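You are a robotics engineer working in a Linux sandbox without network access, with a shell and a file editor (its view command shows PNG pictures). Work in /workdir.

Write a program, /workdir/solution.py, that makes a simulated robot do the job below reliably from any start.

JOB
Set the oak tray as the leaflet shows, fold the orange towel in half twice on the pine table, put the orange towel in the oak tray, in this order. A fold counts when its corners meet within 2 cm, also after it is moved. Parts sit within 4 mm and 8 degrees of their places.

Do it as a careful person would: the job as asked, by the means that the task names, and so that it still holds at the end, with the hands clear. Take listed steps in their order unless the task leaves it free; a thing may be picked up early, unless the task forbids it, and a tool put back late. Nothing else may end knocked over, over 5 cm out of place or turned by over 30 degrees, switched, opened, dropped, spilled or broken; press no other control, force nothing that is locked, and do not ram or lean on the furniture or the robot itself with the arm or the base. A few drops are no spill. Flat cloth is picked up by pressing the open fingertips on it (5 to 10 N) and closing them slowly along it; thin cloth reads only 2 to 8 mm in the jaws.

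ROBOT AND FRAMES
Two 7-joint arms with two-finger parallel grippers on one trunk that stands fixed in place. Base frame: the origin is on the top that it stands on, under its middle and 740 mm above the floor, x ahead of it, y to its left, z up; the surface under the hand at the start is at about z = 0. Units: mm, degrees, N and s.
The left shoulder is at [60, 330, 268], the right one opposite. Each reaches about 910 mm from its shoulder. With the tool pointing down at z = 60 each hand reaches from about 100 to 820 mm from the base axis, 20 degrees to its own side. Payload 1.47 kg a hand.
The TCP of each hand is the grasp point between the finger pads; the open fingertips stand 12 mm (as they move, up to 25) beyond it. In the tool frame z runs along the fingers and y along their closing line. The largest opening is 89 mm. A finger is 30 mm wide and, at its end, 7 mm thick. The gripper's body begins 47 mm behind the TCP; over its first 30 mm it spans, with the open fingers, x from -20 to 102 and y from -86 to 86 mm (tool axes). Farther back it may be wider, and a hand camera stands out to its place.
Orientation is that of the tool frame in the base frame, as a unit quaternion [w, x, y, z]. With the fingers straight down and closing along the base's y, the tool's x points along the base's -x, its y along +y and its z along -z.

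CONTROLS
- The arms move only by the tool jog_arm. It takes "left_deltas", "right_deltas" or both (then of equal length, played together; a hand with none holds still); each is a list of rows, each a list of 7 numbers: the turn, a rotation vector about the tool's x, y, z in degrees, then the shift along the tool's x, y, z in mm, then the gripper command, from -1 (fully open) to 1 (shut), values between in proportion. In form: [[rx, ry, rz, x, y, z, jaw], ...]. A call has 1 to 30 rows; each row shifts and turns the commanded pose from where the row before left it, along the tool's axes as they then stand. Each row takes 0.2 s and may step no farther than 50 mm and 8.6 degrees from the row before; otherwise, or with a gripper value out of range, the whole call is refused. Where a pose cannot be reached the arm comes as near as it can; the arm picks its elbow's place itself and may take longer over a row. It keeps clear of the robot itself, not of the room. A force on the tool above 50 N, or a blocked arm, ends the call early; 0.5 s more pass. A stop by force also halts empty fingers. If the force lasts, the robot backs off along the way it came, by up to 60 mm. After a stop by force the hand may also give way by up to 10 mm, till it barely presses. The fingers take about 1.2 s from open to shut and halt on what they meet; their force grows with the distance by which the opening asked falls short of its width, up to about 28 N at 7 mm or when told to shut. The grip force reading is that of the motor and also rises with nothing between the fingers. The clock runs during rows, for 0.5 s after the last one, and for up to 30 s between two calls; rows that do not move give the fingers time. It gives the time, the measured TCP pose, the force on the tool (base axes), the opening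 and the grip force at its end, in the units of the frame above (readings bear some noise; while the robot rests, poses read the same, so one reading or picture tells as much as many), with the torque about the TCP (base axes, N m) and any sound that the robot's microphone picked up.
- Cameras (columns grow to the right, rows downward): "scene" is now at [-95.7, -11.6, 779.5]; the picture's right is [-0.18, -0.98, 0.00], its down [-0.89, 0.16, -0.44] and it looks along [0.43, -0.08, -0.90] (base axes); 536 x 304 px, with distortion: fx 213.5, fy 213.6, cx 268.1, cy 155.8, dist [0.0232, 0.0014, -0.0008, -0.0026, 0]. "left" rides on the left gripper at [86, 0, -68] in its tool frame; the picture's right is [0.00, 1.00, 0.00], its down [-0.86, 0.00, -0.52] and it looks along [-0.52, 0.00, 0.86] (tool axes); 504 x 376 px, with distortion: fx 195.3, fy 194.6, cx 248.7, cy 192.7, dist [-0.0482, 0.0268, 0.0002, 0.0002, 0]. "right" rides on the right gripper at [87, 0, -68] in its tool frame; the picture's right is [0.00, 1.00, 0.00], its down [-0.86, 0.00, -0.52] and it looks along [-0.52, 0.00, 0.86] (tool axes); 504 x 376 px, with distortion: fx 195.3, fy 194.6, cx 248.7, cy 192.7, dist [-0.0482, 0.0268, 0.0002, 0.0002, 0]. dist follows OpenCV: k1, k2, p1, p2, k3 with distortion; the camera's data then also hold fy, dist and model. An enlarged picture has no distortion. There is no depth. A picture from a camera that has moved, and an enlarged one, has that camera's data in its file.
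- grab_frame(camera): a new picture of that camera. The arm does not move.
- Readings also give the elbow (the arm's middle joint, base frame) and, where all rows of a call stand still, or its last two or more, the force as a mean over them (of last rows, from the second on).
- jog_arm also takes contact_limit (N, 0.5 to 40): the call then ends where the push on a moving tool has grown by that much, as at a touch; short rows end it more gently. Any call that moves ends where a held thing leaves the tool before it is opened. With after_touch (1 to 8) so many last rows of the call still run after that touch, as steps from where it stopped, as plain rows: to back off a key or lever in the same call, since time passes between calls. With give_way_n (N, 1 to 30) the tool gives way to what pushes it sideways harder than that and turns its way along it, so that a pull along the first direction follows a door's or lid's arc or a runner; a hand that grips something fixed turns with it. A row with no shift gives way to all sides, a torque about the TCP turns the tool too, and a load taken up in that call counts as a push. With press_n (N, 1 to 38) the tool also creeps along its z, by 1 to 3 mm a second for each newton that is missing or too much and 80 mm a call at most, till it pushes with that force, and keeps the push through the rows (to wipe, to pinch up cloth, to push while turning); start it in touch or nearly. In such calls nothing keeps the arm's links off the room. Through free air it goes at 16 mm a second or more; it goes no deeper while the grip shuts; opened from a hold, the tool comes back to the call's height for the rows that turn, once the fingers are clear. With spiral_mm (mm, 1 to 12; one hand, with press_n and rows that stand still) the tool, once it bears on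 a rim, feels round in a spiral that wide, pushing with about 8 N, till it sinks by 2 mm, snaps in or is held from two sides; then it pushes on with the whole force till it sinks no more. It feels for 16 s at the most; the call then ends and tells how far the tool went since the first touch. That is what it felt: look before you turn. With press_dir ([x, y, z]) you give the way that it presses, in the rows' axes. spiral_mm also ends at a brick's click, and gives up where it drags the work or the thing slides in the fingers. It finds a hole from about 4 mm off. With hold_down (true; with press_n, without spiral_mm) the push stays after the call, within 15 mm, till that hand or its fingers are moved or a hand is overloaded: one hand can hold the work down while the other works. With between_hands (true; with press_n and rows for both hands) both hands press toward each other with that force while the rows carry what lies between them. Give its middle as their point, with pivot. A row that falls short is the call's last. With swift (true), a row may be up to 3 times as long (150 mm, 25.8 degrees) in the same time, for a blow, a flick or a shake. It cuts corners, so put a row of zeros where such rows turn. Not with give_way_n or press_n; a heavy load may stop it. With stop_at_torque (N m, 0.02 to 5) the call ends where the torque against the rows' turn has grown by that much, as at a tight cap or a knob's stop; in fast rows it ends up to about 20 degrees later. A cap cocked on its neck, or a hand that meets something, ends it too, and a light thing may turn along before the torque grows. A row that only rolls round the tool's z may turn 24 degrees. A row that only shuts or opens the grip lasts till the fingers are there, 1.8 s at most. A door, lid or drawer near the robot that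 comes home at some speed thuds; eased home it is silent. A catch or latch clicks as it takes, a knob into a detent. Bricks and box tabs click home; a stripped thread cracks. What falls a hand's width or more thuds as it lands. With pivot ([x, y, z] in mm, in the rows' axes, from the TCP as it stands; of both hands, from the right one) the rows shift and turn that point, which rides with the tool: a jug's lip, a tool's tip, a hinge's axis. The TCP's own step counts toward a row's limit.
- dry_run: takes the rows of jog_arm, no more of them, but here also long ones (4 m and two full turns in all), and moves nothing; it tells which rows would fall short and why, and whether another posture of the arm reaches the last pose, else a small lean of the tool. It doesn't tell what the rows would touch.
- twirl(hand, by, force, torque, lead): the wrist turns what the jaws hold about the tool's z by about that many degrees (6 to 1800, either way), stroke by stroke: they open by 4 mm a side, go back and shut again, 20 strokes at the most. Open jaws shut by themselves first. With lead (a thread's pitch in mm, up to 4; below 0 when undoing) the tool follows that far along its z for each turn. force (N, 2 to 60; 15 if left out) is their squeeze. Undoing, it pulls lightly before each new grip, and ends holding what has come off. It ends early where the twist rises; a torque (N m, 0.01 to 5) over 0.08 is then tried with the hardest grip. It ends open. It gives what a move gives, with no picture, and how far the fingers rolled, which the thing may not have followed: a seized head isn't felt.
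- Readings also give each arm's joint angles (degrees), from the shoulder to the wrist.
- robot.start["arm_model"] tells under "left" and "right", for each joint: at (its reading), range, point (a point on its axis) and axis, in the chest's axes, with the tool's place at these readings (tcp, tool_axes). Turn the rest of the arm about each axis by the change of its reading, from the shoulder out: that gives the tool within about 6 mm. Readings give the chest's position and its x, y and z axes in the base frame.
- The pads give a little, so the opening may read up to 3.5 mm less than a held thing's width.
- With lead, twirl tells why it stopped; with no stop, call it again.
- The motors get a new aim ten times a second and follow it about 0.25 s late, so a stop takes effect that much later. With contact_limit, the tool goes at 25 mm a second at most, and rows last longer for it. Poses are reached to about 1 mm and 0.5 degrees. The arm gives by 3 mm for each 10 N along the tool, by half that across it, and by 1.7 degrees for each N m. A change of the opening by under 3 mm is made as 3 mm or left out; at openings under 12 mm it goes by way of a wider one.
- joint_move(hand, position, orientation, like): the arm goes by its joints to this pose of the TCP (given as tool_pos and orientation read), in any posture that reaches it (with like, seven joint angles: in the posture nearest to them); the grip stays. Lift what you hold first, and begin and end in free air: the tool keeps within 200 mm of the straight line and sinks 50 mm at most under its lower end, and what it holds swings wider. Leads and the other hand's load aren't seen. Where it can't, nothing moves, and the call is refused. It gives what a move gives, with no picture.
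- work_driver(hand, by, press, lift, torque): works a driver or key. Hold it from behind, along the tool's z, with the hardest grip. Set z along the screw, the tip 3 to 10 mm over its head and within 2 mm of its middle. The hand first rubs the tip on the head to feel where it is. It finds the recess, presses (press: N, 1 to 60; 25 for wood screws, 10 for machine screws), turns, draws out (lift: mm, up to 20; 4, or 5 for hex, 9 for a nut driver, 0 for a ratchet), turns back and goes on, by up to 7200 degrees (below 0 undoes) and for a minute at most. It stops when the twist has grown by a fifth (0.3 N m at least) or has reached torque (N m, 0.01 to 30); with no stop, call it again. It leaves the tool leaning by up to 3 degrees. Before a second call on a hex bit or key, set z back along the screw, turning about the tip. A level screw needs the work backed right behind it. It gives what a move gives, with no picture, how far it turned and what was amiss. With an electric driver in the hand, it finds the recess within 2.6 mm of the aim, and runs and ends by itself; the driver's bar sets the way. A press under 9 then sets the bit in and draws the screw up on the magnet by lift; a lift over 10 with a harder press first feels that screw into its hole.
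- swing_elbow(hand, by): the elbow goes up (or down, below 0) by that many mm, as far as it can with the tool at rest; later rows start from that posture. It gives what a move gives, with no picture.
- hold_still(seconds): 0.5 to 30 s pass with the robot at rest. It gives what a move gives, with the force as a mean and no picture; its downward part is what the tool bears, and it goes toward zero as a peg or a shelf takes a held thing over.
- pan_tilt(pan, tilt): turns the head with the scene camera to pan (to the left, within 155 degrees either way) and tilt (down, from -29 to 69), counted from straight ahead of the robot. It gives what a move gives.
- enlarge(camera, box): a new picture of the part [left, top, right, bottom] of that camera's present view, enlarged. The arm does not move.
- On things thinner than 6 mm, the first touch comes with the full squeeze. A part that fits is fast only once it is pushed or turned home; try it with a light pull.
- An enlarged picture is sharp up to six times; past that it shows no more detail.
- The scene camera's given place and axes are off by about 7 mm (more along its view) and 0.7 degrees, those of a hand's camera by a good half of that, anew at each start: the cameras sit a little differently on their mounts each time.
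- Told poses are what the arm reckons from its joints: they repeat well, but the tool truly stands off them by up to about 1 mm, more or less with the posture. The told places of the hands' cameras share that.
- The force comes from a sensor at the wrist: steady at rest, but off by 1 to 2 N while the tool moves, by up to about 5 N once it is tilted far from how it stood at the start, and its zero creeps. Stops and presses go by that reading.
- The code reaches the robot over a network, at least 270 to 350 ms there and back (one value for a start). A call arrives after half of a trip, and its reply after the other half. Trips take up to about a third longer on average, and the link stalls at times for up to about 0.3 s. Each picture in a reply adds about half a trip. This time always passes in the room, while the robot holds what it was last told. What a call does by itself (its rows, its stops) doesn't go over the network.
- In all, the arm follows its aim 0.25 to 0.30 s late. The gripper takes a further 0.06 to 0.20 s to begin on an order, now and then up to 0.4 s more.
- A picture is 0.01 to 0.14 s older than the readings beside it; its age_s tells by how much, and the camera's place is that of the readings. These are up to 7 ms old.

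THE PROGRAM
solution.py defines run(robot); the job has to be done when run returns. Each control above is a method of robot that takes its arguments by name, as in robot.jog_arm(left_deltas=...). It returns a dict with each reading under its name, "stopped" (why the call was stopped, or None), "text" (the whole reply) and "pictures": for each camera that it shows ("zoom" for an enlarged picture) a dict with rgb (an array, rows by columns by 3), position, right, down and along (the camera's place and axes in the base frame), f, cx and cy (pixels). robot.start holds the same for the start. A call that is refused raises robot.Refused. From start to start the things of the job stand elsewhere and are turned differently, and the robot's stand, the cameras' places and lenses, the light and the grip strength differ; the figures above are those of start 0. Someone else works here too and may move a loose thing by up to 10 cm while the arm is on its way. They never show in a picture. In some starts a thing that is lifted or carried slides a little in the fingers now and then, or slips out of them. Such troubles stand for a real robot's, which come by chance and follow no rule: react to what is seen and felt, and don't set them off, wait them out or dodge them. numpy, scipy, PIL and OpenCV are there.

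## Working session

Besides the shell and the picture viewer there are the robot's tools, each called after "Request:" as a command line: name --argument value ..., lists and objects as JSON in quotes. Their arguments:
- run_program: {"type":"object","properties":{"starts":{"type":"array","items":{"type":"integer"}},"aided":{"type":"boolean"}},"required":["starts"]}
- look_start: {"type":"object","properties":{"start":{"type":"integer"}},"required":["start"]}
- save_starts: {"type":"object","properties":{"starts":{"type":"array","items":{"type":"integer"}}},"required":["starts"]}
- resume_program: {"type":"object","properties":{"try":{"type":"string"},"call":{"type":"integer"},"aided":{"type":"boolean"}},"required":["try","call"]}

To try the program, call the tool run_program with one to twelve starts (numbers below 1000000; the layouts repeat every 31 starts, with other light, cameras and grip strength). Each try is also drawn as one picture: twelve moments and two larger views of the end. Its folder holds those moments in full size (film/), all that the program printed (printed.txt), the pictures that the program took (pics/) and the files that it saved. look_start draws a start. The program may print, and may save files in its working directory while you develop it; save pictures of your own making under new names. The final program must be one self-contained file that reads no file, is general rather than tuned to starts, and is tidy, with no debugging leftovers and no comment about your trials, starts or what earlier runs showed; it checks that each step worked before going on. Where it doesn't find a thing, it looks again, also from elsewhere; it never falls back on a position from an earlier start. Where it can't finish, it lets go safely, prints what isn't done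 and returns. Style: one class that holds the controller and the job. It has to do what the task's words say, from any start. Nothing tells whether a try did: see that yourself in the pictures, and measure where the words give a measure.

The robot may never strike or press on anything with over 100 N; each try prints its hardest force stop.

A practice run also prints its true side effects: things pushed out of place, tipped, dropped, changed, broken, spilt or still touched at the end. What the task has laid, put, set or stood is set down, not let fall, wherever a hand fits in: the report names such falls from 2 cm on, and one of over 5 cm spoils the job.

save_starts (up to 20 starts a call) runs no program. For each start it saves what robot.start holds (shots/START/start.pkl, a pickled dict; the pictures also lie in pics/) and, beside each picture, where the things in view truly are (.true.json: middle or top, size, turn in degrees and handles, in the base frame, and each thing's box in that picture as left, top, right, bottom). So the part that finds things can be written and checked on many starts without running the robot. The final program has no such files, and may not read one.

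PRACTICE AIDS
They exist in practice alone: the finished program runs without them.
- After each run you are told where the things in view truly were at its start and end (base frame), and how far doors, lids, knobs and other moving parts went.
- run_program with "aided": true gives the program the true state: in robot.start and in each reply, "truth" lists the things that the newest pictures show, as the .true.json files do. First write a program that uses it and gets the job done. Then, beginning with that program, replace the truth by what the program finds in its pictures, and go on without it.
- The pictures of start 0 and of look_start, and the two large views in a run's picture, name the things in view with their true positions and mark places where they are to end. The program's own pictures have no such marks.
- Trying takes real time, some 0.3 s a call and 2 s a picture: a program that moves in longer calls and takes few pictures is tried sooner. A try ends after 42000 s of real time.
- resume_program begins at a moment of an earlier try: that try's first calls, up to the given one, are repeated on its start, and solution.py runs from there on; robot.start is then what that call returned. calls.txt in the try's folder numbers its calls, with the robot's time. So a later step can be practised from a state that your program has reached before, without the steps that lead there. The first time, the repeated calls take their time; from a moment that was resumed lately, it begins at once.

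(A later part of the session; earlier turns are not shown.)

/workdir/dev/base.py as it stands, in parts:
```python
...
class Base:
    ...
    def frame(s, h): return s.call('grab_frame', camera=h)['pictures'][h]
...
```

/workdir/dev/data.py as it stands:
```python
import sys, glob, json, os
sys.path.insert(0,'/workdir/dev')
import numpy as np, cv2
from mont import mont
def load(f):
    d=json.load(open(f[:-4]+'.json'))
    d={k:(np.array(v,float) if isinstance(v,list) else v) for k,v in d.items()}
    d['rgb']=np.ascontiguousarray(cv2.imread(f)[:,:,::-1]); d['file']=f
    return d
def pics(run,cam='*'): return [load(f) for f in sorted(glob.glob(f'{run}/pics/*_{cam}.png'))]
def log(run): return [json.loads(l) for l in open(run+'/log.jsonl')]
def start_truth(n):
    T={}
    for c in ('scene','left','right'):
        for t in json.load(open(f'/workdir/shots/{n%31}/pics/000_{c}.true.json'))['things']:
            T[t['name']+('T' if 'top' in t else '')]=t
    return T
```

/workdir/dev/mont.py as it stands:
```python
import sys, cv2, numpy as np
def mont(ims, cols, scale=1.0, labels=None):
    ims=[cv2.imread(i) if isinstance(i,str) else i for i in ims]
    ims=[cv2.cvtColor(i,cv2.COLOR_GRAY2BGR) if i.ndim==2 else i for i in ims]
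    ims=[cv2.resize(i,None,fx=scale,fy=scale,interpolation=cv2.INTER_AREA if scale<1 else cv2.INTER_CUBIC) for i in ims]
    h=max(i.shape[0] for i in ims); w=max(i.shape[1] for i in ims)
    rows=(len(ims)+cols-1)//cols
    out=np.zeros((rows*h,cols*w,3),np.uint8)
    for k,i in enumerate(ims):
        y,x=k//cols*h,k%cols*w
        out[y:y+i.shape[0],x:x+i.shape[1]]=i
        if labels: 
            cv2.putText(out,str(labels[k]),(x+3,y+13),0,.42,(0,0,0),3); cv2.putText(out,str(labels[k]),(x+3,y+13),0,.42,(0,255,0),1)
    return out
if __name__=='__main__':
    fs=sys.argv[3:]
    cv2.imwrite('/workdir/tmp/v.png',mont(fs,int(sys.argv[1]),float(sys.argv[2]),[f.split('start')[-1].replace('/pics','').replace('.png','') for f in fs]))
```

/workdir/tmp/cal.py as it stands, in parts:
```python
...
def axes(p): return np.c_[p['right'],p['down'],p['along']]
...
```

View /workdir/tmp/v.png

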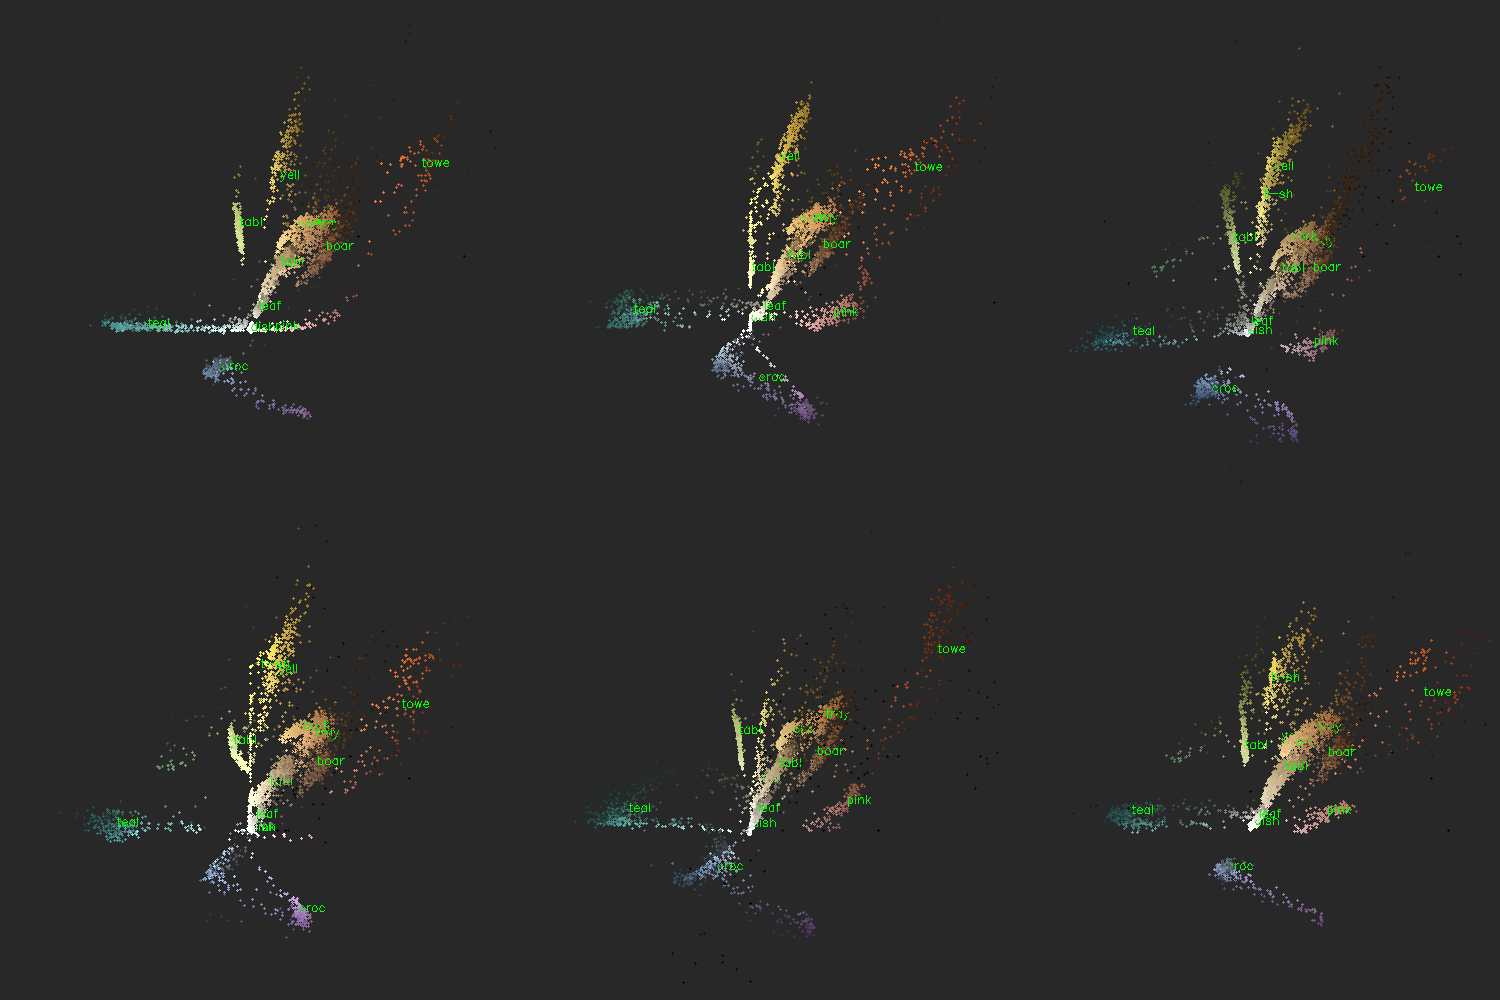

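```bash
mkdir -p /workdir/src && cd /workdir && cat > src/0_geometry.py <<'EOF'
"""Sets the oak tray as the leaflet shows, folds the orange towel twice and lays it in the tray.

Lengths are mm, angles degrees. A pose is a pair (position, axes) in the base frame.
"""
import itertools

import cv2
import numpy as np
from scipy.optimize import least_squares
from scipy.spatial.transform import Rotation

SHOULDER = {"left": np.array([60.0, 330.0, 268.0]), "right": np.array([60.0, -330.0, 268.0])}
SIDE = {"left": -1, "right": 1}
FULL_OPEN = 88.8
AHEAD, LEFT, UP = np.eye(3)


# ---------------------------------------------------------------- geometry

def rot(vector):
    return Rotation.from_rotvec(vector, degrees=True).as_matrix()


def rotvec(matrix):
    return Rotation.from_matrix(matrix).as_rotvec(degrees=True)


def norm(v):
    return np.linalg.norm(v, axis=-1)


def unit(v):
    return np.asarray(v, float) / np.maximum(norm(v), 1e-9)[..., None]


def bearing(v):
    return float(np.degrees(np.arctan2(v[1], v[0])))


def toward(angle):
    return np.array([np.cos(np.radians(angle)), np.sin(np.radians(angle)), 0.0])


def angle_between(a, b):
    return np.degrees(np.arccos(np.clip((unit(a) * unit(b)).sum(-1), -1, 1)))


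def swing(a, b):
    """The shortest rotation vector that takes direction a to b."""
    return unit(np.cross(a, b)) * angle_between(a, b)


def wrap(angle, period=360):
    return (angle + period / 2) % period - period / 2


def at(p, z):
    return np.array([p[0], p[1], z], float)


def placed(pose, points):
    return pose[0] + np.asarray(points, float) @ pose[1].T


def within(pose, points):
    return (np.asarray(points, float) - pose[0]) @ pose[1]


def compose(outer, inner):
    return placed(outer, inner[0]), outer[1] @ inner[1]


def inverse(pose):
    return -pose[0] @ pose[1], pose[1].T


def raised(pose, by):
    return pose[0] + by * UP, pose[1]


def attitude(heading, lean=0.0, lean_to=0.0):
    """Tool axes with the camera side at `heading` and the fingers leaning from straight down toward `lean_to`."""
    return rot(np.cross(toward(lean_to), UP) * lean) @ rot(UP * heading) @ np.diag([1.0, -1.0, -1.0])


def split(axes):
    """The heading of tool axes and their lean as a rotation vector."""
    lean = swing(-UP, axes[:, 2])
    return bearing(rot(-lean) @ axes[:, 0]), lean


def tip_length(width):
    """How far the fingertips stand beyond the TCP at this opening."""
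    return float(np.interp(width, [0, 20, 30, 40, 50, 70, FULL_OPEN], [24.5, 25.1, 24.8, 24.1, 22.7, 18.6, 12.1]))


def spot(point, axes, z):
    """The pose that puts the shut fingertips over `point`, their lowest edge at height z."""
    return at(point, z + 10 * abs(axes[2, 0]) + 4 * abs(axes[2, 1])) - 25 * axes[:, 2], axes


def ring(z, x, y=None, corner=None):
    """A circle of radius x, or a rounded rectangle with half sides x and y, at height z."""
    y, corner = (x, x) if y is None else (y, corner)
    angles = np.radians(np.arange(5, 360, 10))
    c, s = np.cos(angles), np.sin(angles)
    return np.c_[np.sign(c) * (x - corner) + corner * c, np.sign(s) * (y - corner) + corner * s, np.full(36, z)]


def along_loop(loop, count):
    """Evenly spaced points round a closed polygon, and its direction at each."""
    sides = np.roll(loop, -1, 0) - loop
    ends = np.cumsum(norm(sides))
    marks = (np.arange(count) + 0.5) * ends[-1] / count
    i = np.searchsorted(ends, marks)
    return loop[i] + sides[i] - unit(sides[i]) * (ends[i] - marks)[:, None], unit(sides[i])


def hand_pieces(width):
    """Convex pieces of the fingers and the gripper's body, in tool axes."""
    tip, half = tip_length(width), width / 2
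    pad = [(x, half + y, tip - back) for back, wide, thick in ((0, 10, 7), (30, 15, 14))
           for x in (-wide, wide) for y in (0, thick)]
    link = pad[4:] + [(x, y, -47) for x in (-17, 17) for y in (0.7 * half, 0.5 * half + 64)]
    body = list(itertools.product((-20, 60), (-60, 60), (-47, -77)))
    return [np.array(piece) * [1, side, 1] for piece in (pad, link) for side in (1, -1)] + [np.array(body, float)]
EOF
cat > src/1_vision.py <<'EOF'


# ---------------------------------------------------------------- the things of the job

class Shape:
    """A rigid thing: convex pieces, rims seen from above, and its colour as a streak in chroma."""

    def __init__(self, pieces, colour, rims=(), round_=False):
        self.pieces = [np.concatenate([ring(*r) for r in piece]) for piece in pieces]
        self.points = np.concatenate(self.pieces)
        self.colour, self.rims, self.round = colour, rims, round_

    def outline(self, pose, eye, count):
        """Points on the visible edges, their outward normals across the line of sight, and which are rims."""
        look = unit(pose[0] - eye)
        across = np.linalg.svd(look[None])[2][1:]

        def flat(points):
            return np.float32((points - eye) @ across.T / ((points - eye) @ look)[:, None])

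        pieces = [placed(pose, piece) for piece in self.pieces]
        hulls = [piece[cv2.convexHull(flat(piece), returnPoints=False)[:, 0]] for piece in pieces]
        loops = hulls + [placed(pose, rim) for rim in self.rims if look @ pose[1][:, 2] < -0.2]
        lengths = [norm(np.roll(loop, 1, 0) - loop).sum() for loop in loops]
        found = []
        for i, loop in enumerate(loops):
            points, tangents = along_loop(loop, max(8, round(count * lengths[i] / sum(lengths))))
            normals = unit(np.cross(tangents, points - eye))
            normals *= np.sign((normals * (points - points.mean(0))).sum())
            for point, normal, q in zip(points, normals, flat(points).tolist()):
                if i >= len(hulls) or all(cv2.pointPolygonTest(flat(h), q, False) < 0 for h in hulls if h is not loop):
                    found.append((point, normal, i >= len(hulls)))
        return [np.array(column) for column in zip(*found)]


def bottle(colour):
    return Shape([[(-36, 13), (-34, 14.5), (14, 14.5), (20, 9.5)], [(23, 11), (35, 11), (36, 10)]], colour, round_=True)


WELL = {"yellow": (92, 107), "pink": (92, 68), "teal": (92, 29), "crock": (92, -20), "dish": (92, -92.5)}
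WELL_RIM = {"yellow": (15.7,), "pink": (15.7,), "teal": (15.7,), "crock": (24,), "dish": (28, 39, 0.1)}
ORANGE = [(0.5, 0.42), (1.1, 1.0), 0.13]
SHAPES = {
    "yellow": bottle([(0.03, 0.5), (0.2, 1.0), 0.06]),
    "pink": bottle([(0.14, -0.02), (0.42, 0.06), 0.07]),
    "teal": bottle([(-0.3, 0.02), (-0.7, 0.05), 0.09]),
    "crock": Shape([[(-23, 20), (-19, 23), (15, 23), (23, 20.5)]], [(-0.15, -0.18), (0.25, -0.4), 0.09],
                   [ring(23, 16)], True),
    "cork": Shape([[(-1.5, 19), (9, 19), (10.5, 17.5)]], [(0.15, 0.38), (0.33, 0.62), 0.05], round_=True),
    "dish": Shape([[(-12, 24, 35, 5), (12, 27, 38, 6)]], [(-0.01, -0.02), (0.05, 0.07), 0.05], [ring(12, 23, 34, 3)]),
    "soap": Shape([[(-11, 13, 24, 3), (-7, 17, 28, 6), (7, 17, 28, 6), (11, 13, 24, 3)]],
                  [(-0.03, 0.3), (-0.06, 0.7), 0.05]),
}


# ---------------------------------------------------------------- vision

class View:
    """A picture with its camera, corrected by the camera's offset on its mount."""

    def __init__(self, picture, mount, hidden=()):
        self.told = np.array(picture["position"]), np.c_[picture["right"], picture["down"], picture["along"]]
        self.focal = np.array([picture["f"], picture.get("fy", picture["f"])])
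        self.middle = np.array([picture["cx"], picture["cy"]])
        self.dist = np.array(picture.get("dist", np.zeros(5)), float)
        self.rgb = np.ascontiguousarray(picture["rgb"])
        self.lab = cv2.cvtColor(cv2.GaussianBlur(np.float32(self.rgb) / 255, (0, 0), 0.6), cv2.COLOR_RGB2Lab)
        self.lab[..., 0] *= 0.7
        self.chroma = -np.diff(np.log(np.float32(self.rgb) + 8))
        self.likenesses = {}
        self.remount(mount)
        self.clear = np.ones(self.rgb.shape[:2], np.uint8)
        for piece in hidden:
            self.hide(piece)

    def remount(self, mount):
        self.pose = compose(self.told, (mount[:3], rot(mount[3:])))

    def hide(self, piece):
        """Marks what a convex piece covers as not seen."""
        piece = piece[within(self.pose, piece)[:, 2] > 5]
        if len(piece) > 2:
            hull = cv2.convexHull(np.int32(self.project(piece)))
            cv2.fillConvexPoly(self.clear, hull, 0)
            cv2.polylines(self.clear, [hull], True, 0, int(self.focal[0] / 20))

    def project(self, points):
        local = within(self.pose, points)
        x, y = np.moveaxis(np.clip(local[..., :2] / np.maximum(local[..., 2:], 1), -2, 2), -1, 0)
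        k1, k2, p1, p2, k3 = self.dist
        r2 = x * x + y * y
        gain = 1 + r2 * (k1 + r2 * (k2 + r2 * k3)) + 2 * (p1 * y + p2 * x)
        return np.stack([x * gain + p2 * r2, y * gain + p1 * r2], -1) * self.focal + self.middle

    def sight(self, pixels):
        """Unit lines of sight in the camera's axes."""
        matrix = np.r_[np.c_[np.diag(self.focal), self.middle], [UP]]
        flat = cv2.undistortPoints(np.float64(pixels).reshape(-1, 1, 2), matrix, self.dist)[:, 0]
        return unit(np.c_[flat, np.ones(len(flat))])

    def likeness(self, colour):
        key = str(colour)
        if key not in self.likenesses:
            offset, streak = self.chroma - np.float32(colour[0]), np.float32(colour[1]) - np.float32(colour[0])
            off = norm(offset - np.clip(offset @ streak / (streak @ streak), 0, 1)[..., None] * streak)
            self.likenesses[key] = np.float32(1 / (1 + (off / colour[2] / 1.3) ** 4))
        return self.likenesses[key]


def sample(image, pixels):
    return cv2.remap(image, np.float32(pixels), None, cv2.INTER_LINEAR)


def calibrate(views):
    """The mount offset of a hand camera that makes matched features of its views agree."""
    sift = cv2.SIFT_create(1500, contrastThreshold=0.015, enable_precise_upscale=True)
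    features, pairs = [], []
    for view in views:
        keys, codes = sift.detectAndCompute(cv2.cvtColor(view.rgb, cv2.COLOR_RGB2GRAY), view.clear)
        features.append((view.told, view.sight([key.pt for key in keys]), codes))
    for (first, a, a_codes), (second, b, b_codes) in itertools.combinations(features, 2):
        good = [m for m, n in cv2.BFMatcher().knnMatch(a_codes, b_codes, k=2) if m.distance < 0.8 * n.distance]
        if good and norm(first[0] - second[0]) > 40:
            pairs.append((first, second, a[[m.queryIdx for m in good]], b[[m.trainIdx for m in good]]))

    def misses(mount):
        out, turn = [], rot(mount[3:])
        for first, second, a, b in pairs:
            a, b = a @ (first[1] @ turn).T, b @ (second[1] @ turn).T
            base = placed(first, mount[:3]) - placed(second, mount[:3])
            out.append((np.cross(base, a) * b).sum(1) / np.hypot(norm(np.cross(base, a)), norm(np.cross(base, b))))
        return np.concatenate(out) * views[0].focal[0]

    mount = np.zeros(6)
    for gate, scale in ((10, 2), (3, 0.5), (1.2, 0.3)):
        kept = abs(misses(mount)) < gate
        mount = least_squares(lambda m: np.r_[misses(m)[kept], m[:3] / 13, m[3:] / 1.3], mount,
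                              loss="cauchy", f_scale=scale).x
    return mount


def agreement(shape, views, pose, shifts, turns, slack, count):
    """How well the shape's edges match the views, from 0 to 1, for each of many small changes of a pose."""
    total, weight = 0, 0
    for view in views:
        points, normals, rim = shape.outline(pose, view.pose[0], count)
        outward = view.project(points + normals) - view.project(points)
        pixels = view.project(pose[0] + shifts[:, None] + (points - pose[0]) @ turns.transpose(0, 2, 1))
        inner, outer = pixels - max(slack, 2.5) * outward, pixels + max(slack, 2.5) * outward
        step = sample(view.lab, pixels + slack * outward) - sample(view.lab, pixels - slack * outward)
        like = view.likeness(shape.colour)
        inside, outside = sample(like, inner), sample(like, outer)
        contrast = np.where(rim, np.maximum(step[..., 0], 0), norm(step))
        colour = np.where(rim, 0.3 + 0.7 * outside, (0.3 + 0.7 * inside) * (1 - 0.6 * outside))
        seen = sample(view.clear, inner) & sample(view.clear, outer)
        total = total + (seen * colour * contrast / (contrast + 6)).mean(1)
        weight = weight + seen.mean(1)
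    return total / np.maximum(weight, 0.5 * min(len(views), 3))


def refine(shape, views, pose, shift, turn, frame=np.eye(3), rounds=12):
    """Anneals a pose within the given spreads along and about the axes of `frame`; gives its score and itself."""
    random = np.random.default_rng(0)
    for scale in np.geomspace(1, 0.1, rounds):
        steps = random.normal(size=(160, 6)) * scale * np.r_[shift, turn]
        shifts, turns = steps[:, :3] @ frame.T, steps[:, 3:] @ frame.T
        if shape.round:
            turns -= np.outer(turns @ pose[1][:, 2], pose[1][:, 2])
        scores = agreement(shape, views, pose, shifts, rot(turns), max(0.7, scale * max(shift)), 90)
        best = np.argsort(-scores)[:8]
        pose = pose[0] + shifts[best].mean(0), rot(turns[best].mean(0)) @ pose[1]
    return agreement(shape, views, pose, np.zeros((1, 3)), np.eye(3)[None], 1.5, 90)[0], pose
EOF
cat > dev/lib.py <<'EOF'
import sys, glob, json, pickle, time
sys.path.insert(0,'/workdir/dev')
from data import *
for _f in sorted(glob.glob('/workdir/src/[0-9]*.py')): exec(compile(open(_f).read(),_f,'exec'))
np.set_printoptions(precision=1,suppress=True,linewidth=200)
NAMES={'yellow':'yellow miniature','pink':'pink miniature','teal':'teal miniature','crock':'stoneware crock','cork':'wide cork','dish':'china dish','soap':'olive soap tablet','tray':'oak tray','board':'toiletries board','leaflet':'oak tray leaflet'}
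CAM=(np.array([86.5,0,-68]),np.array([[0,1,0],[-.856,0,-.517],[-.517,0,.856]]).T)
def view(p,x,full=None,width=88.8):
    q=full or p; tool=compose((q['position'],np.c_[q['right'],q['down'],q['along']]),inverse(CAM))
    return View(p,x,[placed(tool,k) for k in hand_pieces(width)])
def draw(v,items,crop=None,size=250):
    im=v.rgb[:,:,::-1].copy(); im[v.clear==0]=im[v.clear==0]//2+np.uint8([100,0,0]); o=np.zeros(2); k=1
    if crop is not None:
        c=v.project(crop[0]); r=norm(v.project(crop[0]+crop[1]*v.pose[1][:,0])-c); k=size/2/r; o=c-r
        im=cv2.warpAffine(im,np.array([[k,0,-k*o[0]],[0,k,-k*o[1]]]),(size,size),flags=cv2.INTER_CUBIC)
    for sh,pose in items:
        for q in (v.project(sh.outline(pose,v.pose[0],70)[0])-o)*k: cv2.circle(im,tuple(np.int32(q*16)),14,(0,0,255),-1,cv2.LINE_AA,4)
    return im
EOF
cat > tmp/p2.py <<'EOF'
import sys; sys.path.insert(0,'dev')
from lib import *
X=pickle.load(open('tmp/X29.pkl','rb')); out=[]; FIT=[]
for n in (43,88,122,143,161,210):
    T=start_truth(n); R=pics(f'runs/029_start{n}','right')[8:]; Z=pics(f'runs/029_start{n}','zoom'); x=X[n,'all']; t0=time.time()
    for i,k in enumerate(list(NAMES)[:7]):
        V=[view(Z[j],x,R[j]) for j in (2*i,2*i+1)]; t=T[NAMES[k]]
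        pose=np.array(t['centre']),rot(UP*t['yaw'])@rot(AHEAD*(90 if t['tilt']>80 else 0))
        s,p=refine(SHAPES[k],V,pose,[3]*3,[7]*3); FIT.append((n,k,V,p))
        print(k[:4],round(s,2),p[0]-pose[0],t['tilt'],round(angle_between(p[1][:,2],UP)),end=' | '); out.append(draw(V[1],[(SHAPES[k],p)],(p[0],48)))
    print(round(time.time()-t0,1))
pickle.dump(FIT,open('tmp/fit.pkl','wb'))
out=out[:20]+[cv2.resize(draw(view(R[0],x),[]),(250,186))]
cv2.imwrite('tmp/v.png',mont(out,7,1))
EOF
python3 tmp/p2.py
```

```text
yell 0.65 [ 0.1 -0.1  6.3] 0 1 | pink 0.55 [-1.6 -0.5  4.4] 90 80 | teal 0.74 [0.1 0.1 5.7] 90 89 | croc 0.67 [-0.4 -0.   4. ] 0 1 | cork 0.56 [-0.6  0.6  5.5] 0 4 | dish 0.69 [-0.   0.6  4.4] 9 9 | soap 0.8 [-0.6 -0.2  4.6] 0 2 | 1.5
yell 0.8 [-0.3 -0.7 -4.3] 0 0 | pink 0.62 [ 0.8 -0.4 -4.1] 0 0 | teal 0.61 [ 0.4 -0.7 -4.4] 0 1 | croc 0.67 [-0.2 -0.6 -5.7] 0 1 | cork 0.68 [ 1.7  0.3 -4.3] 25 3 | dish 0.66 [-0.   0.8 -5.6] 10 10 | soap 0.63 [-0.3 -0.7 -4.4] 0 4 | 1.7
yell 0.79 [0.6 0.1 0.8] 0 1 | pink 0.78 [ 0.7 -0.2  0.3] 0 1 | teal 0.71 [ 0.8 -0.6  0.4] 0 0 | croc 0.63 [ 0.3 -0.1 -0.7] 0 0 | cork 0.7 [0.2 0.2 0.1] 0 5 | dish 0.72 [-0.4  0.6 -0.9] 0 1 | soap 0.74 [-0.3  0.2  0.7] 17 14 | 1.1
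yell 0.69 [ 0.8  0.3 -3.2] 0 1 | pink 0.45 [ 0.4 -0.  -2.3] 90 87 | teal 0.67 [ 0.9  0.5 -2.9] 0 1 | croc 0.65 [ 0.3  0.3 -4.1] 12 13 | cork 0.63 [ 1.2  0.5 -3. ] 0 6 | dish 0.57 [ 0.8  0.2 -4.7] 0 1 | soap 0.77 [ 1.1  0.6 -2.6] 0 1 | 0.9
yell 0.47 [-1.8  0.1  0.5] 90 88 | pink 0.68 [-0.4 -0.1 -0.3] 0 0 | teal 0.67 [-0.1 -0.1 -0.1] 0 0 | croc 0.68 [-0.6 -0.1 -1.4] 0 0 | cork 0.53 [-0.6  0.9  1.6] 0 21 | dish 0.68 [-0.5  0.2 -1.6] 0 1 | soap 0.72 [-0.9 -0.5 -0.5] 0 6 | 1.0
yell 0.58 [ 0.2 -0.3  6.6] 0 0 | pink 0.76 [-0.  -0.2  6.5] 0 0 | teal 0.65 [ 0.2 -0.3  6.5] 0 0 | croc 0.68 [-0.  -0.2  5.2] 0 0 | cork 0.62 [ 0.4 -0.1  5.9] 0 4 | dish 0.73 [-0.4 -0.   5. ] 10 11 | soap 0.76 [-0.1 -0.1  6.7] 0 3 | 1.1
```

View /workdir/tmp/v.png

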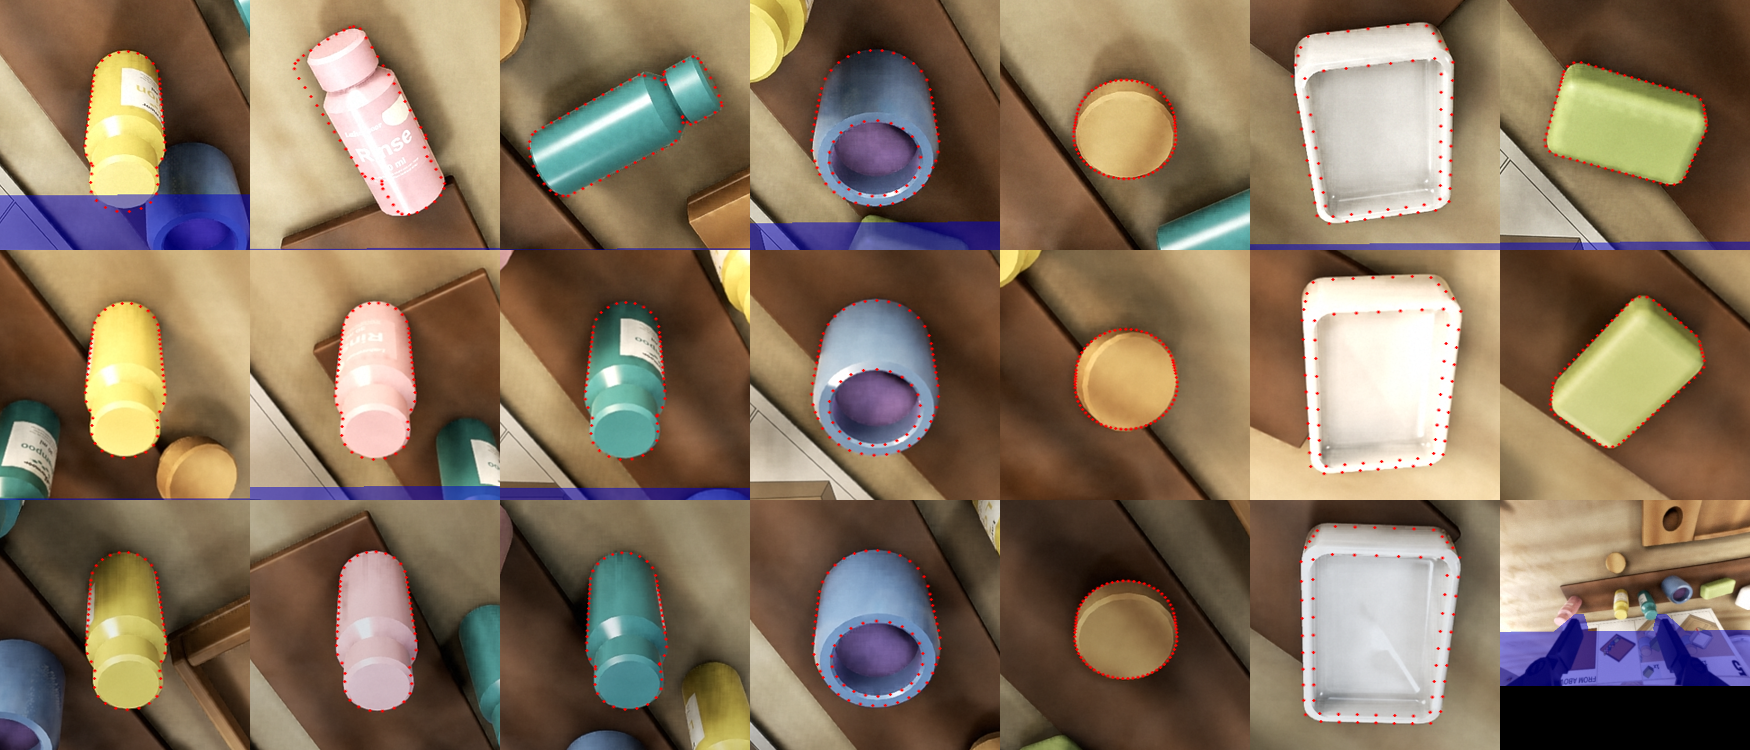

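```bash
cd /workdir && sed -i 's/itertools.product((-20, 60), (-60, 60), (-47, -77))/itertools.product((-20, 40), (-60, 60), (-47, -77))/' src/0_geometry.py && cat > tmp/p3.py <<'EOF'
import sys; sys.path.insert(0,'dev')
from lib import *
X=pickle.load(open('tmp/X29.pkl','rb')); DZ={43:6.1,88:-4.3,122:.5,143:-3,161:-.2,210:6.5}; D={}
for n in DZ:
    X[n,'z']=X[n,'all']+np.r_[CAM[1].T@UP*DZ[n],0,0,0]
    T=start_truth(n); R=pics(f'runs/029_start{n}','right')[8:]; Z=pics(f'runs/029_start{n}','zoom'); x=X[n,'z']
    for i,k in enumerate(list(NAMES)[:7]):
        V=[view(Z[j],x,R[j]) for j in (2*i,2*i+1)]; t=T[NAMES[k]]
        if t['tilt'] in (0,90): D.setdefault('b' if i<3 else k,[]).append([k,V,(np.array(t['centre'])+UP*(.5*(t['tilt']==90)-.5*(k=='cork')),rot(UP*t['yaw'])@rot(AHEAD*t['tilt']))])
pickle.dump(X,open('tmp/X29.pkl','wb'))
M={'b':(lambda a,c:Shape([[(-36,a[0]),(-34,a[1]),(a[2],a[1]),(a[3],9.5)],[(a[4],a[5]),(35,a[5]),(36,a[6])]],c,round_=True),[13,14.5,14,20,23,11,10]),
'crock':(lambda a,c:Shape([[(-23,a[0]),(a[1],a[2]),(a[3],a[2]),(23,a[4])]],c,[ring(a[6],a[5])],True),[20,-15,23,10,20.5,16,23]),
'cork':(lambda a,c:Shape([[(a[0],a[1]),(a[2],a[3]),(10.5,a[4])]],c,round_=True),[-1.5,19,9,19,17.5]),
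'dish':(lambda a,c:Shape([[(-12,a[0],a[1],a[2]),(a[8],a[3],a[4],a[5]),(12,a[3]-1,a[4]-1,a[5]-1)]],c,[ring(12,a[6],a[7],3)]),[24,35,5,27,38,6,23,34,10]),
'soap':(lambda a,c:Shape([[(-11,a[0]-a[3],a[1]-a[3],3),(-a[4],a[0],a[1],a[2]),(a[4],a[0],a[1],a[2]),(11,a[0]-a[3],a[1]-a[3],3)]],c),[17,28,6,4,7])}
for k,(f,a) in M.items():
    a=np.array(a,float)
    def sc(a): return np.mean([agreement(f(a,SHAPES[n].colour),V,p,np.zeros((1,3)),np.eye(3)[None],.6,90)[0] for n,V,p in D[k]])
    for st in (1.5,1,1,.5,.5,.25):
        for d in D[k]: d[2]=refine(f(a,SHAPES[d[0]].colour),d[1],d[2],[.8,.8,0],[0,0,1],rounds=4)[1]
        for i in range(len(a)):
            c=[a+np.eye(len(a))[i]*st*j for j in (0,-1,1)]; s=[sc(x) for x in c]; a=c[np.argmax(s)]
    print(k,a,round(max(s),3),flush=True)
EOF
time python3 tmp/p3.py
```

```text
b [13.  14.5 16.5 22.5 19.5 11.2  6. ] 0.621
crock [ 21.8 -12.8  22.2  12.8  20.   15.5  21.5] 0.646
cork [-0.2 19.   8.5 19.  17.8] 0.561
dish [25.5 36.   7.5 27.  38.   8.  23.  33.8 11.2] 0.564
soap [17.  28.   6.5  3.   6. ] 0.711
real	0m27.485s
user	0m22.757s
sys	0m0.554s
```

```bash
cd /workdir && python3 - <<'EOF'
s=open('src/1_vision.py').read()
s=s.replace("""        self.pieces = [np.concatenate([ring(*r) for r in piece]) for piece in pieces]
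        self.points = np.concatenate(self.pieces)
        self.colour, self.rims, self.round = colour, rims, round_
""","""        self.pieces, self.points = pieces, np.concatenate(pieces)
        self.colour, self.rims, self.round = colour, rims, round_
        self.stances = stances

    def rest_height(self, axes):
        return -(self.points @ axes[2]).min()
""").replace("def __init__(self, pieces, colour, rims=(), round_=False)","def __init__(self, pieces, colour, stances, rims=(), round_=False)").replace('''"""A rigid thing: convex pieces, rims seen from above, and its colour as a streak in chroma."""''','''"""A rigid thing: convex pieces, its colour as a streak in chroma, the ways it can lie, and rims of hollows."""''')
a=s.index('def bottle'); b=s.index('# ---------------------------------------------------------------- vision')
s=s[:a]+'''def stack(*rings):
    return np.concatenate([ring(*r) for r in rings])


def box(*spans):
    return np.array(list(itertools.product(*spans)), float)


def turned(step, span=360, tipped=(0, 0, 0)):
    return [rot(UP * yaw) @ rot(tipped) for yaw in range(0, span, step)]


def bottle(colour):
    body, cap = stack((-36, 13), (-34, 14.5), (16.5, 14.5), (22, 9.5)), stack((23, 11.2), (34.5, 11.2), (36, 9.5))
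    return Shape([body, cap], colour, turned(360) + turned(20, tipped=90 * LEFT), round_=True)


WELLS = {"yellow": (92, 107, 15.7), "pink": (92, 68, 15.7), "teal": (92, 29, 15.7), "crock": (92, -20, 24),
         "dish": (92, -92.5, 28, 39, 0.1)}
TRAY_FLOOR, WELL_TOP, TRAY_RIM, BAY_MIDDLE = 6, 18, 24, (-38, 0, 0)
ORANGE = [(0.5, 0.42), (1.1, 1.0), 0.13]
WHITE = [(-0.01, -0.02), (0.05, 0.08), 0.05]
SHAPES = {
    "yellow": bottle([(0.03, 0.5), (0.2, 1.0), 0.06]),
    "pink": bottle([(0.12, -0.02), (0.42, 0.06), 0.07]),
    "teal": bottle([(-0.3, 0.02), (-0.7, 0.05), 0.09]),
    "crock": Shape([stack((-23, 21), (-13, 22.5), (12, 22.5), (23, 20))], [(-0.15, -0.18), (0.25, -0.4), 0.09],
                   turned(360) + turned(30, tipped=90 * LEFT), [ring(22, 15.5)], True),
    "cork": Shape([stack((-0.2, 19), (8.5, 19), (10.5, 17.8)), stack((-10.5, 14), (-0.2, 15))],
                  [(0.15, 0.38), (0.35, 0.66), 0.05], turned(360), round_=True),
    "dish": Shape([stack((-12, 25.5, 36, 7.5), (11, 27, 38, 8), (12, 26, 37, 7))], WHITE, turned(12, 180),
                  [ring(12, 23, 34, 3)]),
    "soap": Shape([stack((-11, 14, 25, 3), (-6, 17, 28, 6.5), (6, 17, 28, 6.5), (11, 14, 25, 3))],
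                  [(-0.03, 0.3), (-0.06, 0.7), 0.05], turned(15, 180) + turned(15, 180, 90 * LEFT)),
    "tray": Shape([box((-135, 50), (-140, 140), (0, TRAY_RIM)), box((50, 135), (-140, 140), (0, WELL_TOP))],
                  [(0.18, 0.33), (0.36, 0.52), 0.07], turned(3),
                  [ring(WELL_TOP, *well[2:]) + at(well, 0) for well in WELLS.values()]),
    "board": Shape([box((-42.5, 42.5), (-220, 220), (0, 8))], [(0.22, 0.2), (0.42, 0.42), 0.05], turned(2, 180)),
    "leaflet": Shape([np.r_[box([94], (-210, 210), [2]), box([-51], (-210, 210), [265])]], WHITE,
                     [rot(UP * yaw) for yaw in range(-12, 13, 2)]),
}
PARTS = ("yellow", "pink", "teal", "crock", "cork", "dish", "soap")


'''+s[b:]
s+='''

def settle(name, views, pose, spread):
    """Refines a pose that may be about `spread` mm off; gives its score and itself."""
    shape = SHAPES[name]
    if name not in PARTS:
        return refine(shape, views, pose, [spread, spread, 0], [0, 0, spread / 3])
    lying = abs(pose[1][2, 2]) < 0.5
    level = rot(swing(pose[1][:, 2], at(pose[1][:, 2], 0) if lying else UP)) @ pose[1]
    flat = refine(shape, views, (pose[0], level), [spread] * 3, [0, 0, 2 * spread])
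    tilted = refine(shape, views, flat[1], [2] * 3, [8] * 3)
    return tilted if tilted[0] > flat[0] + 0.02 else flat


def search(name, views, allowed):
    """The best match of a thing among the spots on the table that `allowed` accepts: its score and pose."""
    shape, small = SHAPES[name], name in PARTS
    pitch = 4 if small else 7
    grid = np.stack(np.meshgrid(np.arange(100, 740, pitch), np.arange(-660, 600, pitch), 0.0, indexing="ij"), -1)[:, :, 0]
    open_spots, votes, guesses = allowed(grid), {}, []
    for axes in shape.stances:
        height = round(shape.rest_height(axes) + 5) if small else 0
        if height not in votes:
            votes[height] = colour_vote(shape, views, grid + height * UP) * open_spots
        if small:
            vote = cv2.GaussianBlur(votes[height], (0, 0), 2) - 0.7 * cv2.GaussianBlur(votes[height], (0, 0), 8)
        else:
            vote = footprint_match(shape, views, grid, axes, votes[height], pitch)
        best = np.argsort(-(vote * open_spots), axis=None)[:500 if small else 60]
        guesses.append((vote.flat[best[0]], grid.reshape(-1, 3)[best] + height * UP, axes))
    found = []
    for _, spots, axes in sorted(guesses, key=lambda guess: -guess[0])[:28]:
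        while len(spots):
            near = norm(spots - spots[0]) < 60
            scores = agreement(shape, views, (spots[0], axes), spots[near] - spots[0], np.eye(3)[None],
                               0.7 * pitch, 32 if small else 100)
            found.append((scores.max(), spots[near][scores.argmax()], axes))
            spots = spots[~near]
    found.sort(key=lambda match: -match[0])
    return max((settle(name, views, match[1:], pitch) for match in found[:4]), key=lambda match: match[0])


def colour_vote(shape, views, points):
    """The share of the views that show the shape's colour at each point."""
    pixels = [view.project(points) for view in views]
    seen = [sample(view.clear, px) for view, px in zip(views, pixels)]
    likes = [sample(view.likeness(shape.colour), px) for view, px in zip(views, pixels)]
    return np.float32((np.array(likes) * seen).sum(0) / (np.sum(seen, 0) + 0.5))


def footprint_match(shape, views, grid, axes, vote, pitch):
    foot = (shape.points @ axes.T)[:, 1::-1] / pitch + 45
    kernel = cv2.fillConvexPoly(np.zeros((91, 91), np.float32), cv2.convexHull(np.int32(foot * 16)), 1, shift=4)
    return cv2.filter2D(vote, -1, kernel, borderType=cv2.BORDER_CONSTANT)
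'''
open('src/1_vision.py','w').write(s)
EOF
cat > tmp/p4.py <<'EOF'
import sys; sys.path.insert(0,'dev')
from lib import *
X=pickle.load(open('tmp/X29.pkl','rb')); out=[]
for n in (43,88,122,143,161,210):
    T=start_truth(n); V=[view(p,X[n,'z']) for p in pics(f'runs/029_start{n}','right')[2:8]]; t0=time.time(); F={}
    for k in list(NAMES)[::-1]:
        t=T[NAMES[k]]; t1=time.time()
        s,p=search(k,V,(lambda g:g[...,0]<300) if k=='leaflet' else (lambda g:(within(F['leaflet'],g)[...,0]>105)|(abs(within(F['leaflet'],g)[...,1])>220))); F[k]=p
        if k=='leaflet': F[k]=at(t['centre'],0),rot(UP*(t['yaw']-90))
        print(k[:4],round(s,2),str((p[0]-t['centre'])[:2+(k in PARTS)].round().astype(int)).replace('  ',' '),round(wrap(bearing(p[1][:,0])-t['yaw'],90)) if not SHAPES[k].round else '',f"{t['tilt']}/{round(angle_between(p[1][:,2],UP))}".replace('0/0','') ,round(time.time()-t1) if n==43 else '',end='|')
    print(round(time.time()-t0),flush=True); out.append(draw(V[2],[(SHAPES[k],p) for k,p in F.items()]))
cv2.imwrite('tmp/v.png',mont(out[:3],3,1))
EOF
python3 tmp/p4.py
```

```text
leaf 0.29 [ -2 -309] 0  1|boar 0.37 [-4 1] 0  1|tray 0.54 [ 0 -1] 1  2|soap 0.65 [-1 1 -2] 1  3|dish 0.48 [ 0 1 -1] 0 9/10 4|cork 0.44 [-2 1 -3]   3|croc 0.66 [ 0 1 -2]   4|teal 0.51 [-1 1 -2]  90/90 4|pink 0.46 [-2 1 -1]  90/90 8|yell 0.43 [ 200 -394 -34]  0/90 4|35
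leaf 0.51 [0 0] -1  |boar 0.29 [-5 0] 0  |tray 0.55 [ 0 -2] 0  |soap 0.49 [-1 0 0] 1  |dish 0.43 [-1 1 -1] 1 10/10 |cork 0.52 [2 1 2]  25/0 |croc 0.51 [-1 0 -2]   |teal 0.45 [0 0 0]   |pink 0.44 [0 0 0]   |yell 0.51 [-1 0 -1]   |32
leaf 0.15 [ -10 -408] -2  |boar 0.35 [ 0 -1] -1  |tray 0.46 [-1 0] 0  |soap 0.64 [1 1 1] 1 17/26 |dish 0.45 [1 1 1] 0  |cork 0.51 [ 0 0 -1]   |croc 0.64 [1 1 0]   |teal 0.51 [1 0 1]   |pink 0.49 [1 1 0]   |yell 0.58 [ 1 1 -1]   |27
leaf 0.27 [ -11 -310] 1  |boar 0.35 [3 1] 0  |tray 0.58 [ 2 -1] 0  |soap 0.75 [ 1 1 -1] 0  |dish 0.42 [2 1 0] 0  |cork 0.48 [ 1 0 -1]   |croc 0.61 [-1 1 -2]  12/13 |teal 0.61 [ 0 1 -1]   |pink 0.5 [0 1 0]  90/90 |yell 0.47 [1 0 0]   |28
leaf 0.29 [ 2 182] 0  |boar 0.39 [ -38 -599] 0  |tray 0.36 [-40 -1] -1  |soap 0.65 [-4 0 0] 1 0/19 |dish 0.51 [ 0 1 -1] 0  |cork 0.42 [-2 3 -4]   |croc 0.56 [-2 0 -2]   |teal 0.55 [-1 0 -1]   |pink 0.48 [ 0 0 -1]   |yell 0.44 [ 123 -463  -6]  90/90 |27
leaf 0.5 [ 0 -1] 0  |boar 0.34 [-1 0] 0  |tray 0.52 [ 0 -2] 0  |soap 0.61 [-1 0 0] 2 0/15 |dish 0.37 [-1 0 1] 1 10/10 |cork 0.42 [-1 1 -3]   |croc 0.63 [ 0 0 -1]   |teal 0.48 [-1 1 -1]   |pink 0.49 [ 0 0 -1]   |yell 0.41 [ 201 -394 -33]  0/90 |38
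```

View /workdir/tmp/v.png

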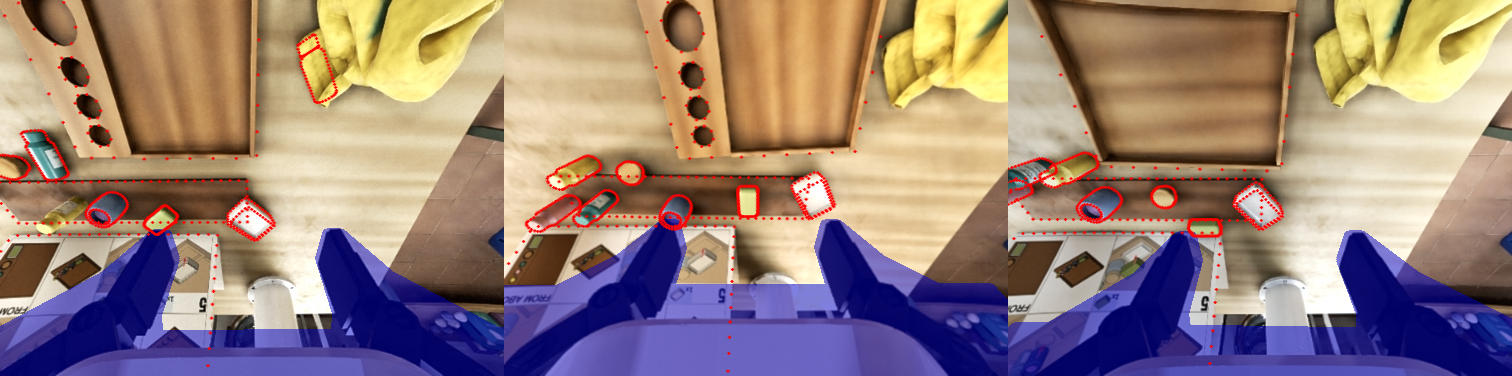

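```bash
cd /workdir && python3 - <<'EOF'
s=open('src/1_vision.py').read()
s=s[:s.index('def search(')]+'''def colour_vote(colour, views, points):
    """The share of the views that show the colour at each point."""
    pixels = [view.project(points) for view in views]
    seen = [sample(view.clear, px) for view, px in zip(views, pixels)]
    likes = [sample(view.likeness(colour), px) for view, px in zip(views, pixels)]
    return np.float32((np.array(likes) * seen).sum(0) / (np.sum(seen, 0) + 0.5))


def blur(image, spread):
    return cv2.GaussianBlur(image, (0, 0), spread)


def part_guesses(shape, views):
    """For each way a small part can lie: the height of its middle, and how much each spot looks like a blob of it."""
    votes = {}
    for axes in shape.stances:
        height = round(shape.rest_height(axes) + 5)
        if height not in votes:
            vote = colour_vote(shape.colour, views, GRID + height * UP)
            votes[height] = blur(vote, 2) - 0.7 * blur(vote, 8)
        yield axes, height, votes[height]


def edge_guesses(shape, views):
    """For each turn of a large thing: how well its low edges line up with those seen, at each spot."""
    points, normals, _ = shape.outline((np.zeros(3), np.eye(3)), 1e4 * UP, 500)
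    points, normals = points[points[:, 2] < 30], normals[points[:, 2] < 30]
    edges, seen = 0, 0.5
    for view in views:
        pixels = view.project(GRID + np.median(points[:, 2]) * UP)
        clear = cv2.erode(sample(view.clear, pixels), None)
        dx, dy = np.gradient(sample(blur(view.lab, 1), pixels), axis=(0, 1))
        doubled = ((dx + 1j * dy) ** 2).sum(-1)
        edges, seen = edges + clear * doubled / (abs(doubled) + 6), seen + clear
    for axes in shape.stances:
        template = np.zeros((131, 131), complex)
        cells = np.int32(np.round(points @ axes[:2].T / PITCH)) + 65
        np.add.at(template, tuple(cells.T), (normals @ axes[:2].T @ [1, 1j]) ** 2)
        yield axes, 0, correlate(edges / seen, template, "same").real


def search(name, views, allowed):
    """The best match of a thing among the allowed spots of the grid: its score and pose."""
    shape, small = SHAPES[name], name in PARTS
    guesses, found = [], []
    for axes, height, vote in (part_guesses if small else edge_guesses)(shape, views):
        best = np.argsort(-vote[allowed])[:400 if small else 60]
        guesses.append((vote[allowed][best[0]], GRID[allowed][best] + height * UP, axes))
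    crowd = blur(colour_vote(shape.colour, views, GRID + 20 * UP), 10) * small

    def merit(score, pose):
        spot_index = norm(GRID - at(pose[0], 0)).argmin()
        return score - 0.4 * crowd.flat[spot_index] - 0.2 * (abs(pose[0][2] - shape.rest_height(pose[1]) - 12) > 20)

    for _, spots, axes in sorted(guesses, key=lambda guess: -guess[0])[:24]:
        while len(spots):
            near = norm(spots - spots[0]) < 60
            scores = agreement(shape, views, (spots[0], axes), spots[near] - spots[0], np.eye(3)[None], 3,
                               32 if small else 100)
            pose = spots[near][scores.argmax()], axes
            found.append((merit(scores.max(), pose), pose))
            spots = spots[~near]
    found.sort(key=lambda match: -match[0])
    return max((settle(name, views, pose, 4) for _, pose in found[:4]), key=lambda match: merit(*match))
'''
s=s.replace('''PARTS = (''','''PITCH = 4
GRID = np.stack(np.meshgrid(np.arange(100, 780, PITCH), np.arange(-660, 600, PITCH), 0.0, indexing="ij"), -1)[:, :, 0]
PARTS = (''')
s=s.replace("max(0.7, scale * max(shift)), 90)","max(0.7, scale * max(shift)), count)").replace("np.eye(3)[None], 1.5, 90)","np.eye(3)[None], 1.5, count)").replace("    random = np.random.default_rng(0)\n","    random, count = np.random.default_rng(0), 90 + 30 * len(shape.rims)\n")
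open('src/1_vision.py','w').write(s)
s=open('src/0_geometry.py').read().replace("from scipy.spatial","from scipy.signal import correlate\nfrom scipy.spatial")
open('src/0_geometry.py','w').write(s)
EOF
python3 tmp/p4.py
```

```text
Traceback (most recent call last):
  File "/workdir/tmp/p4.py", line 8, in <module>
    s,p=search(k,V,(lambda g:g[...,0]<300) if k=='leaflet' else (lambda g:(within(F['leaflet'],g)[...,0]>105)|(abs(within(F['leaflet'],g)[...,1])>220))); F[k]=p
        ~~~~~~^^^^^^^^^^^^^^^^^^^^^^^^^^^^^^^^^^^^^^^^^^^^^^^^^^^^^^^^^^^^^^^^^^^^^^^^^^^^^^^^^^^^^^^^^^^^^^^^^^^^^^^^^^^^^^^^^^^^^^^^^^^^^^^^^^^^^^^^^^
  File "/workdir/src/1_vision.py", line 262, in search
    best = np.argsort(-vote[allowed])[:400 if small else 60]
                       ~~~~^^^^^^^^^
IndexError: only integers, slices (`:`), ellipsis (`...`), numpy.newaxis (`None`) and integer or boolean arrays are valid indices
```

```bash
cd /workdir && sed -i "s/(lambda g:g\[...,0\]<300)/GRID[...,0]<300/; s/(lambda g:(within(F\['leaflet'\],g)\[...,0\]>105)|(abs(within(F\['leaflet'\],g)\[...,1\])>220))/(within(F['leaflet'],GRID)[...,0]>105)|(abs(within(F['leaflet'],GRID)[...,1])>220)/" tmp/p4.py && python3 tmp/p4.py
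```

```text
leaf 0.58 [1 0] 0  2|boar 0.37 [-4 2] 0  6|tray 0.47 [0 0] 1  6|soap 0.65 [-1 1 -2] 1  3|dish 0.48 [ 0 1 -1] 0 9/10 4|cork 0.44 [-2 1 -3]   3|croc 0.65 [ 0 1 -2]   3|teal 0.51 [-1 1 -2]  90/90 3|pink 0.46 [-2 2 -1]  90/90 7|yell 0.46 [-1 1 -2]   6|43
leaf 0.51 [0 0] -1  |boar 0.28 [-5 0] 0  |tray 0.48 [ 0 -2] 0  |soap 0.49 [-1 0 0] 1  |dish 0.43 [0 1 0] 1 10/10 |cork 0.52 [2 1 2]  25/0 |croc 0.51 [-1 0 -2]   |teal 0.45 [0 0 0]   |pink 0.44 [0 0 0]   |yell 0.51 [-1 0 -1]   |46
leaf 0.42 [1 0] 0  |boar 0.35 [ 0 -2] -1  |tray 0.43 [-1 0] 0  |soap 0.64 [1 1 1] 1 17/26 |dish 0.45 [1 1 0] 0  |cork 0.51 [ 0 0 -1]   |croc 0.64 [1 1 0]   |teal 0.51 [1 0 1]   |pink 0.49 [1 1 0]   |yell 0.58 [ 1 1 -1]   |35
leaf 0.56 [ 2 -1] 0  |boar 0.36 [3 1] 0  |tray 0.53 [ 2 -1] 0  |soap 0.75 [ 1 1 -1] 0  |dish 0.41 [2 1 0] 0  |cork 0.48 [ 1 0 -1]   |croc 0.61 [ 0 1 -2]  12/13 |teal 0.61 [ 0 1 -1]   |pink 0.5 [0 1 0]  90/90 |yell 0.47 [1 0 0]   |39
leaf 0.51 [-1 -1] 0  |boar 0.29 [-5 46] 0  |tray 0.47 [ 0 -1] 0  |soap 0.65 [-4 0 0] 1 0/19 |dish 0.51 [ 0 1 -1] 0  |cork 0.42 [-2 3 -4]   |croc 0.56 [-1 0 -2]   |teal 0.55 [-1 0 -1]   |pink 0.48 [ 0 0 -1]   |yell 0.44 [ 123 -463  -6]  90/90 |37
leaf 0.5 [ 0 -1] 0  |boar 0.34 [-1 0] 0  |tray 0.46 [ 0 -1] 0  |soap 0.61 [-1 0 0] 2 0/15 |dish 0.37 [-1 0 1] 1 10/10 |cork 0.42 [-1 1 -3]   |croc 0.63 [ 0 0 -1]   |teal 0.48 [-1 1 -1]   |pink 0.49 [ 0 0 -1]   |yell 0.39 [ 316 -410 -32]  0/103 |39
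```

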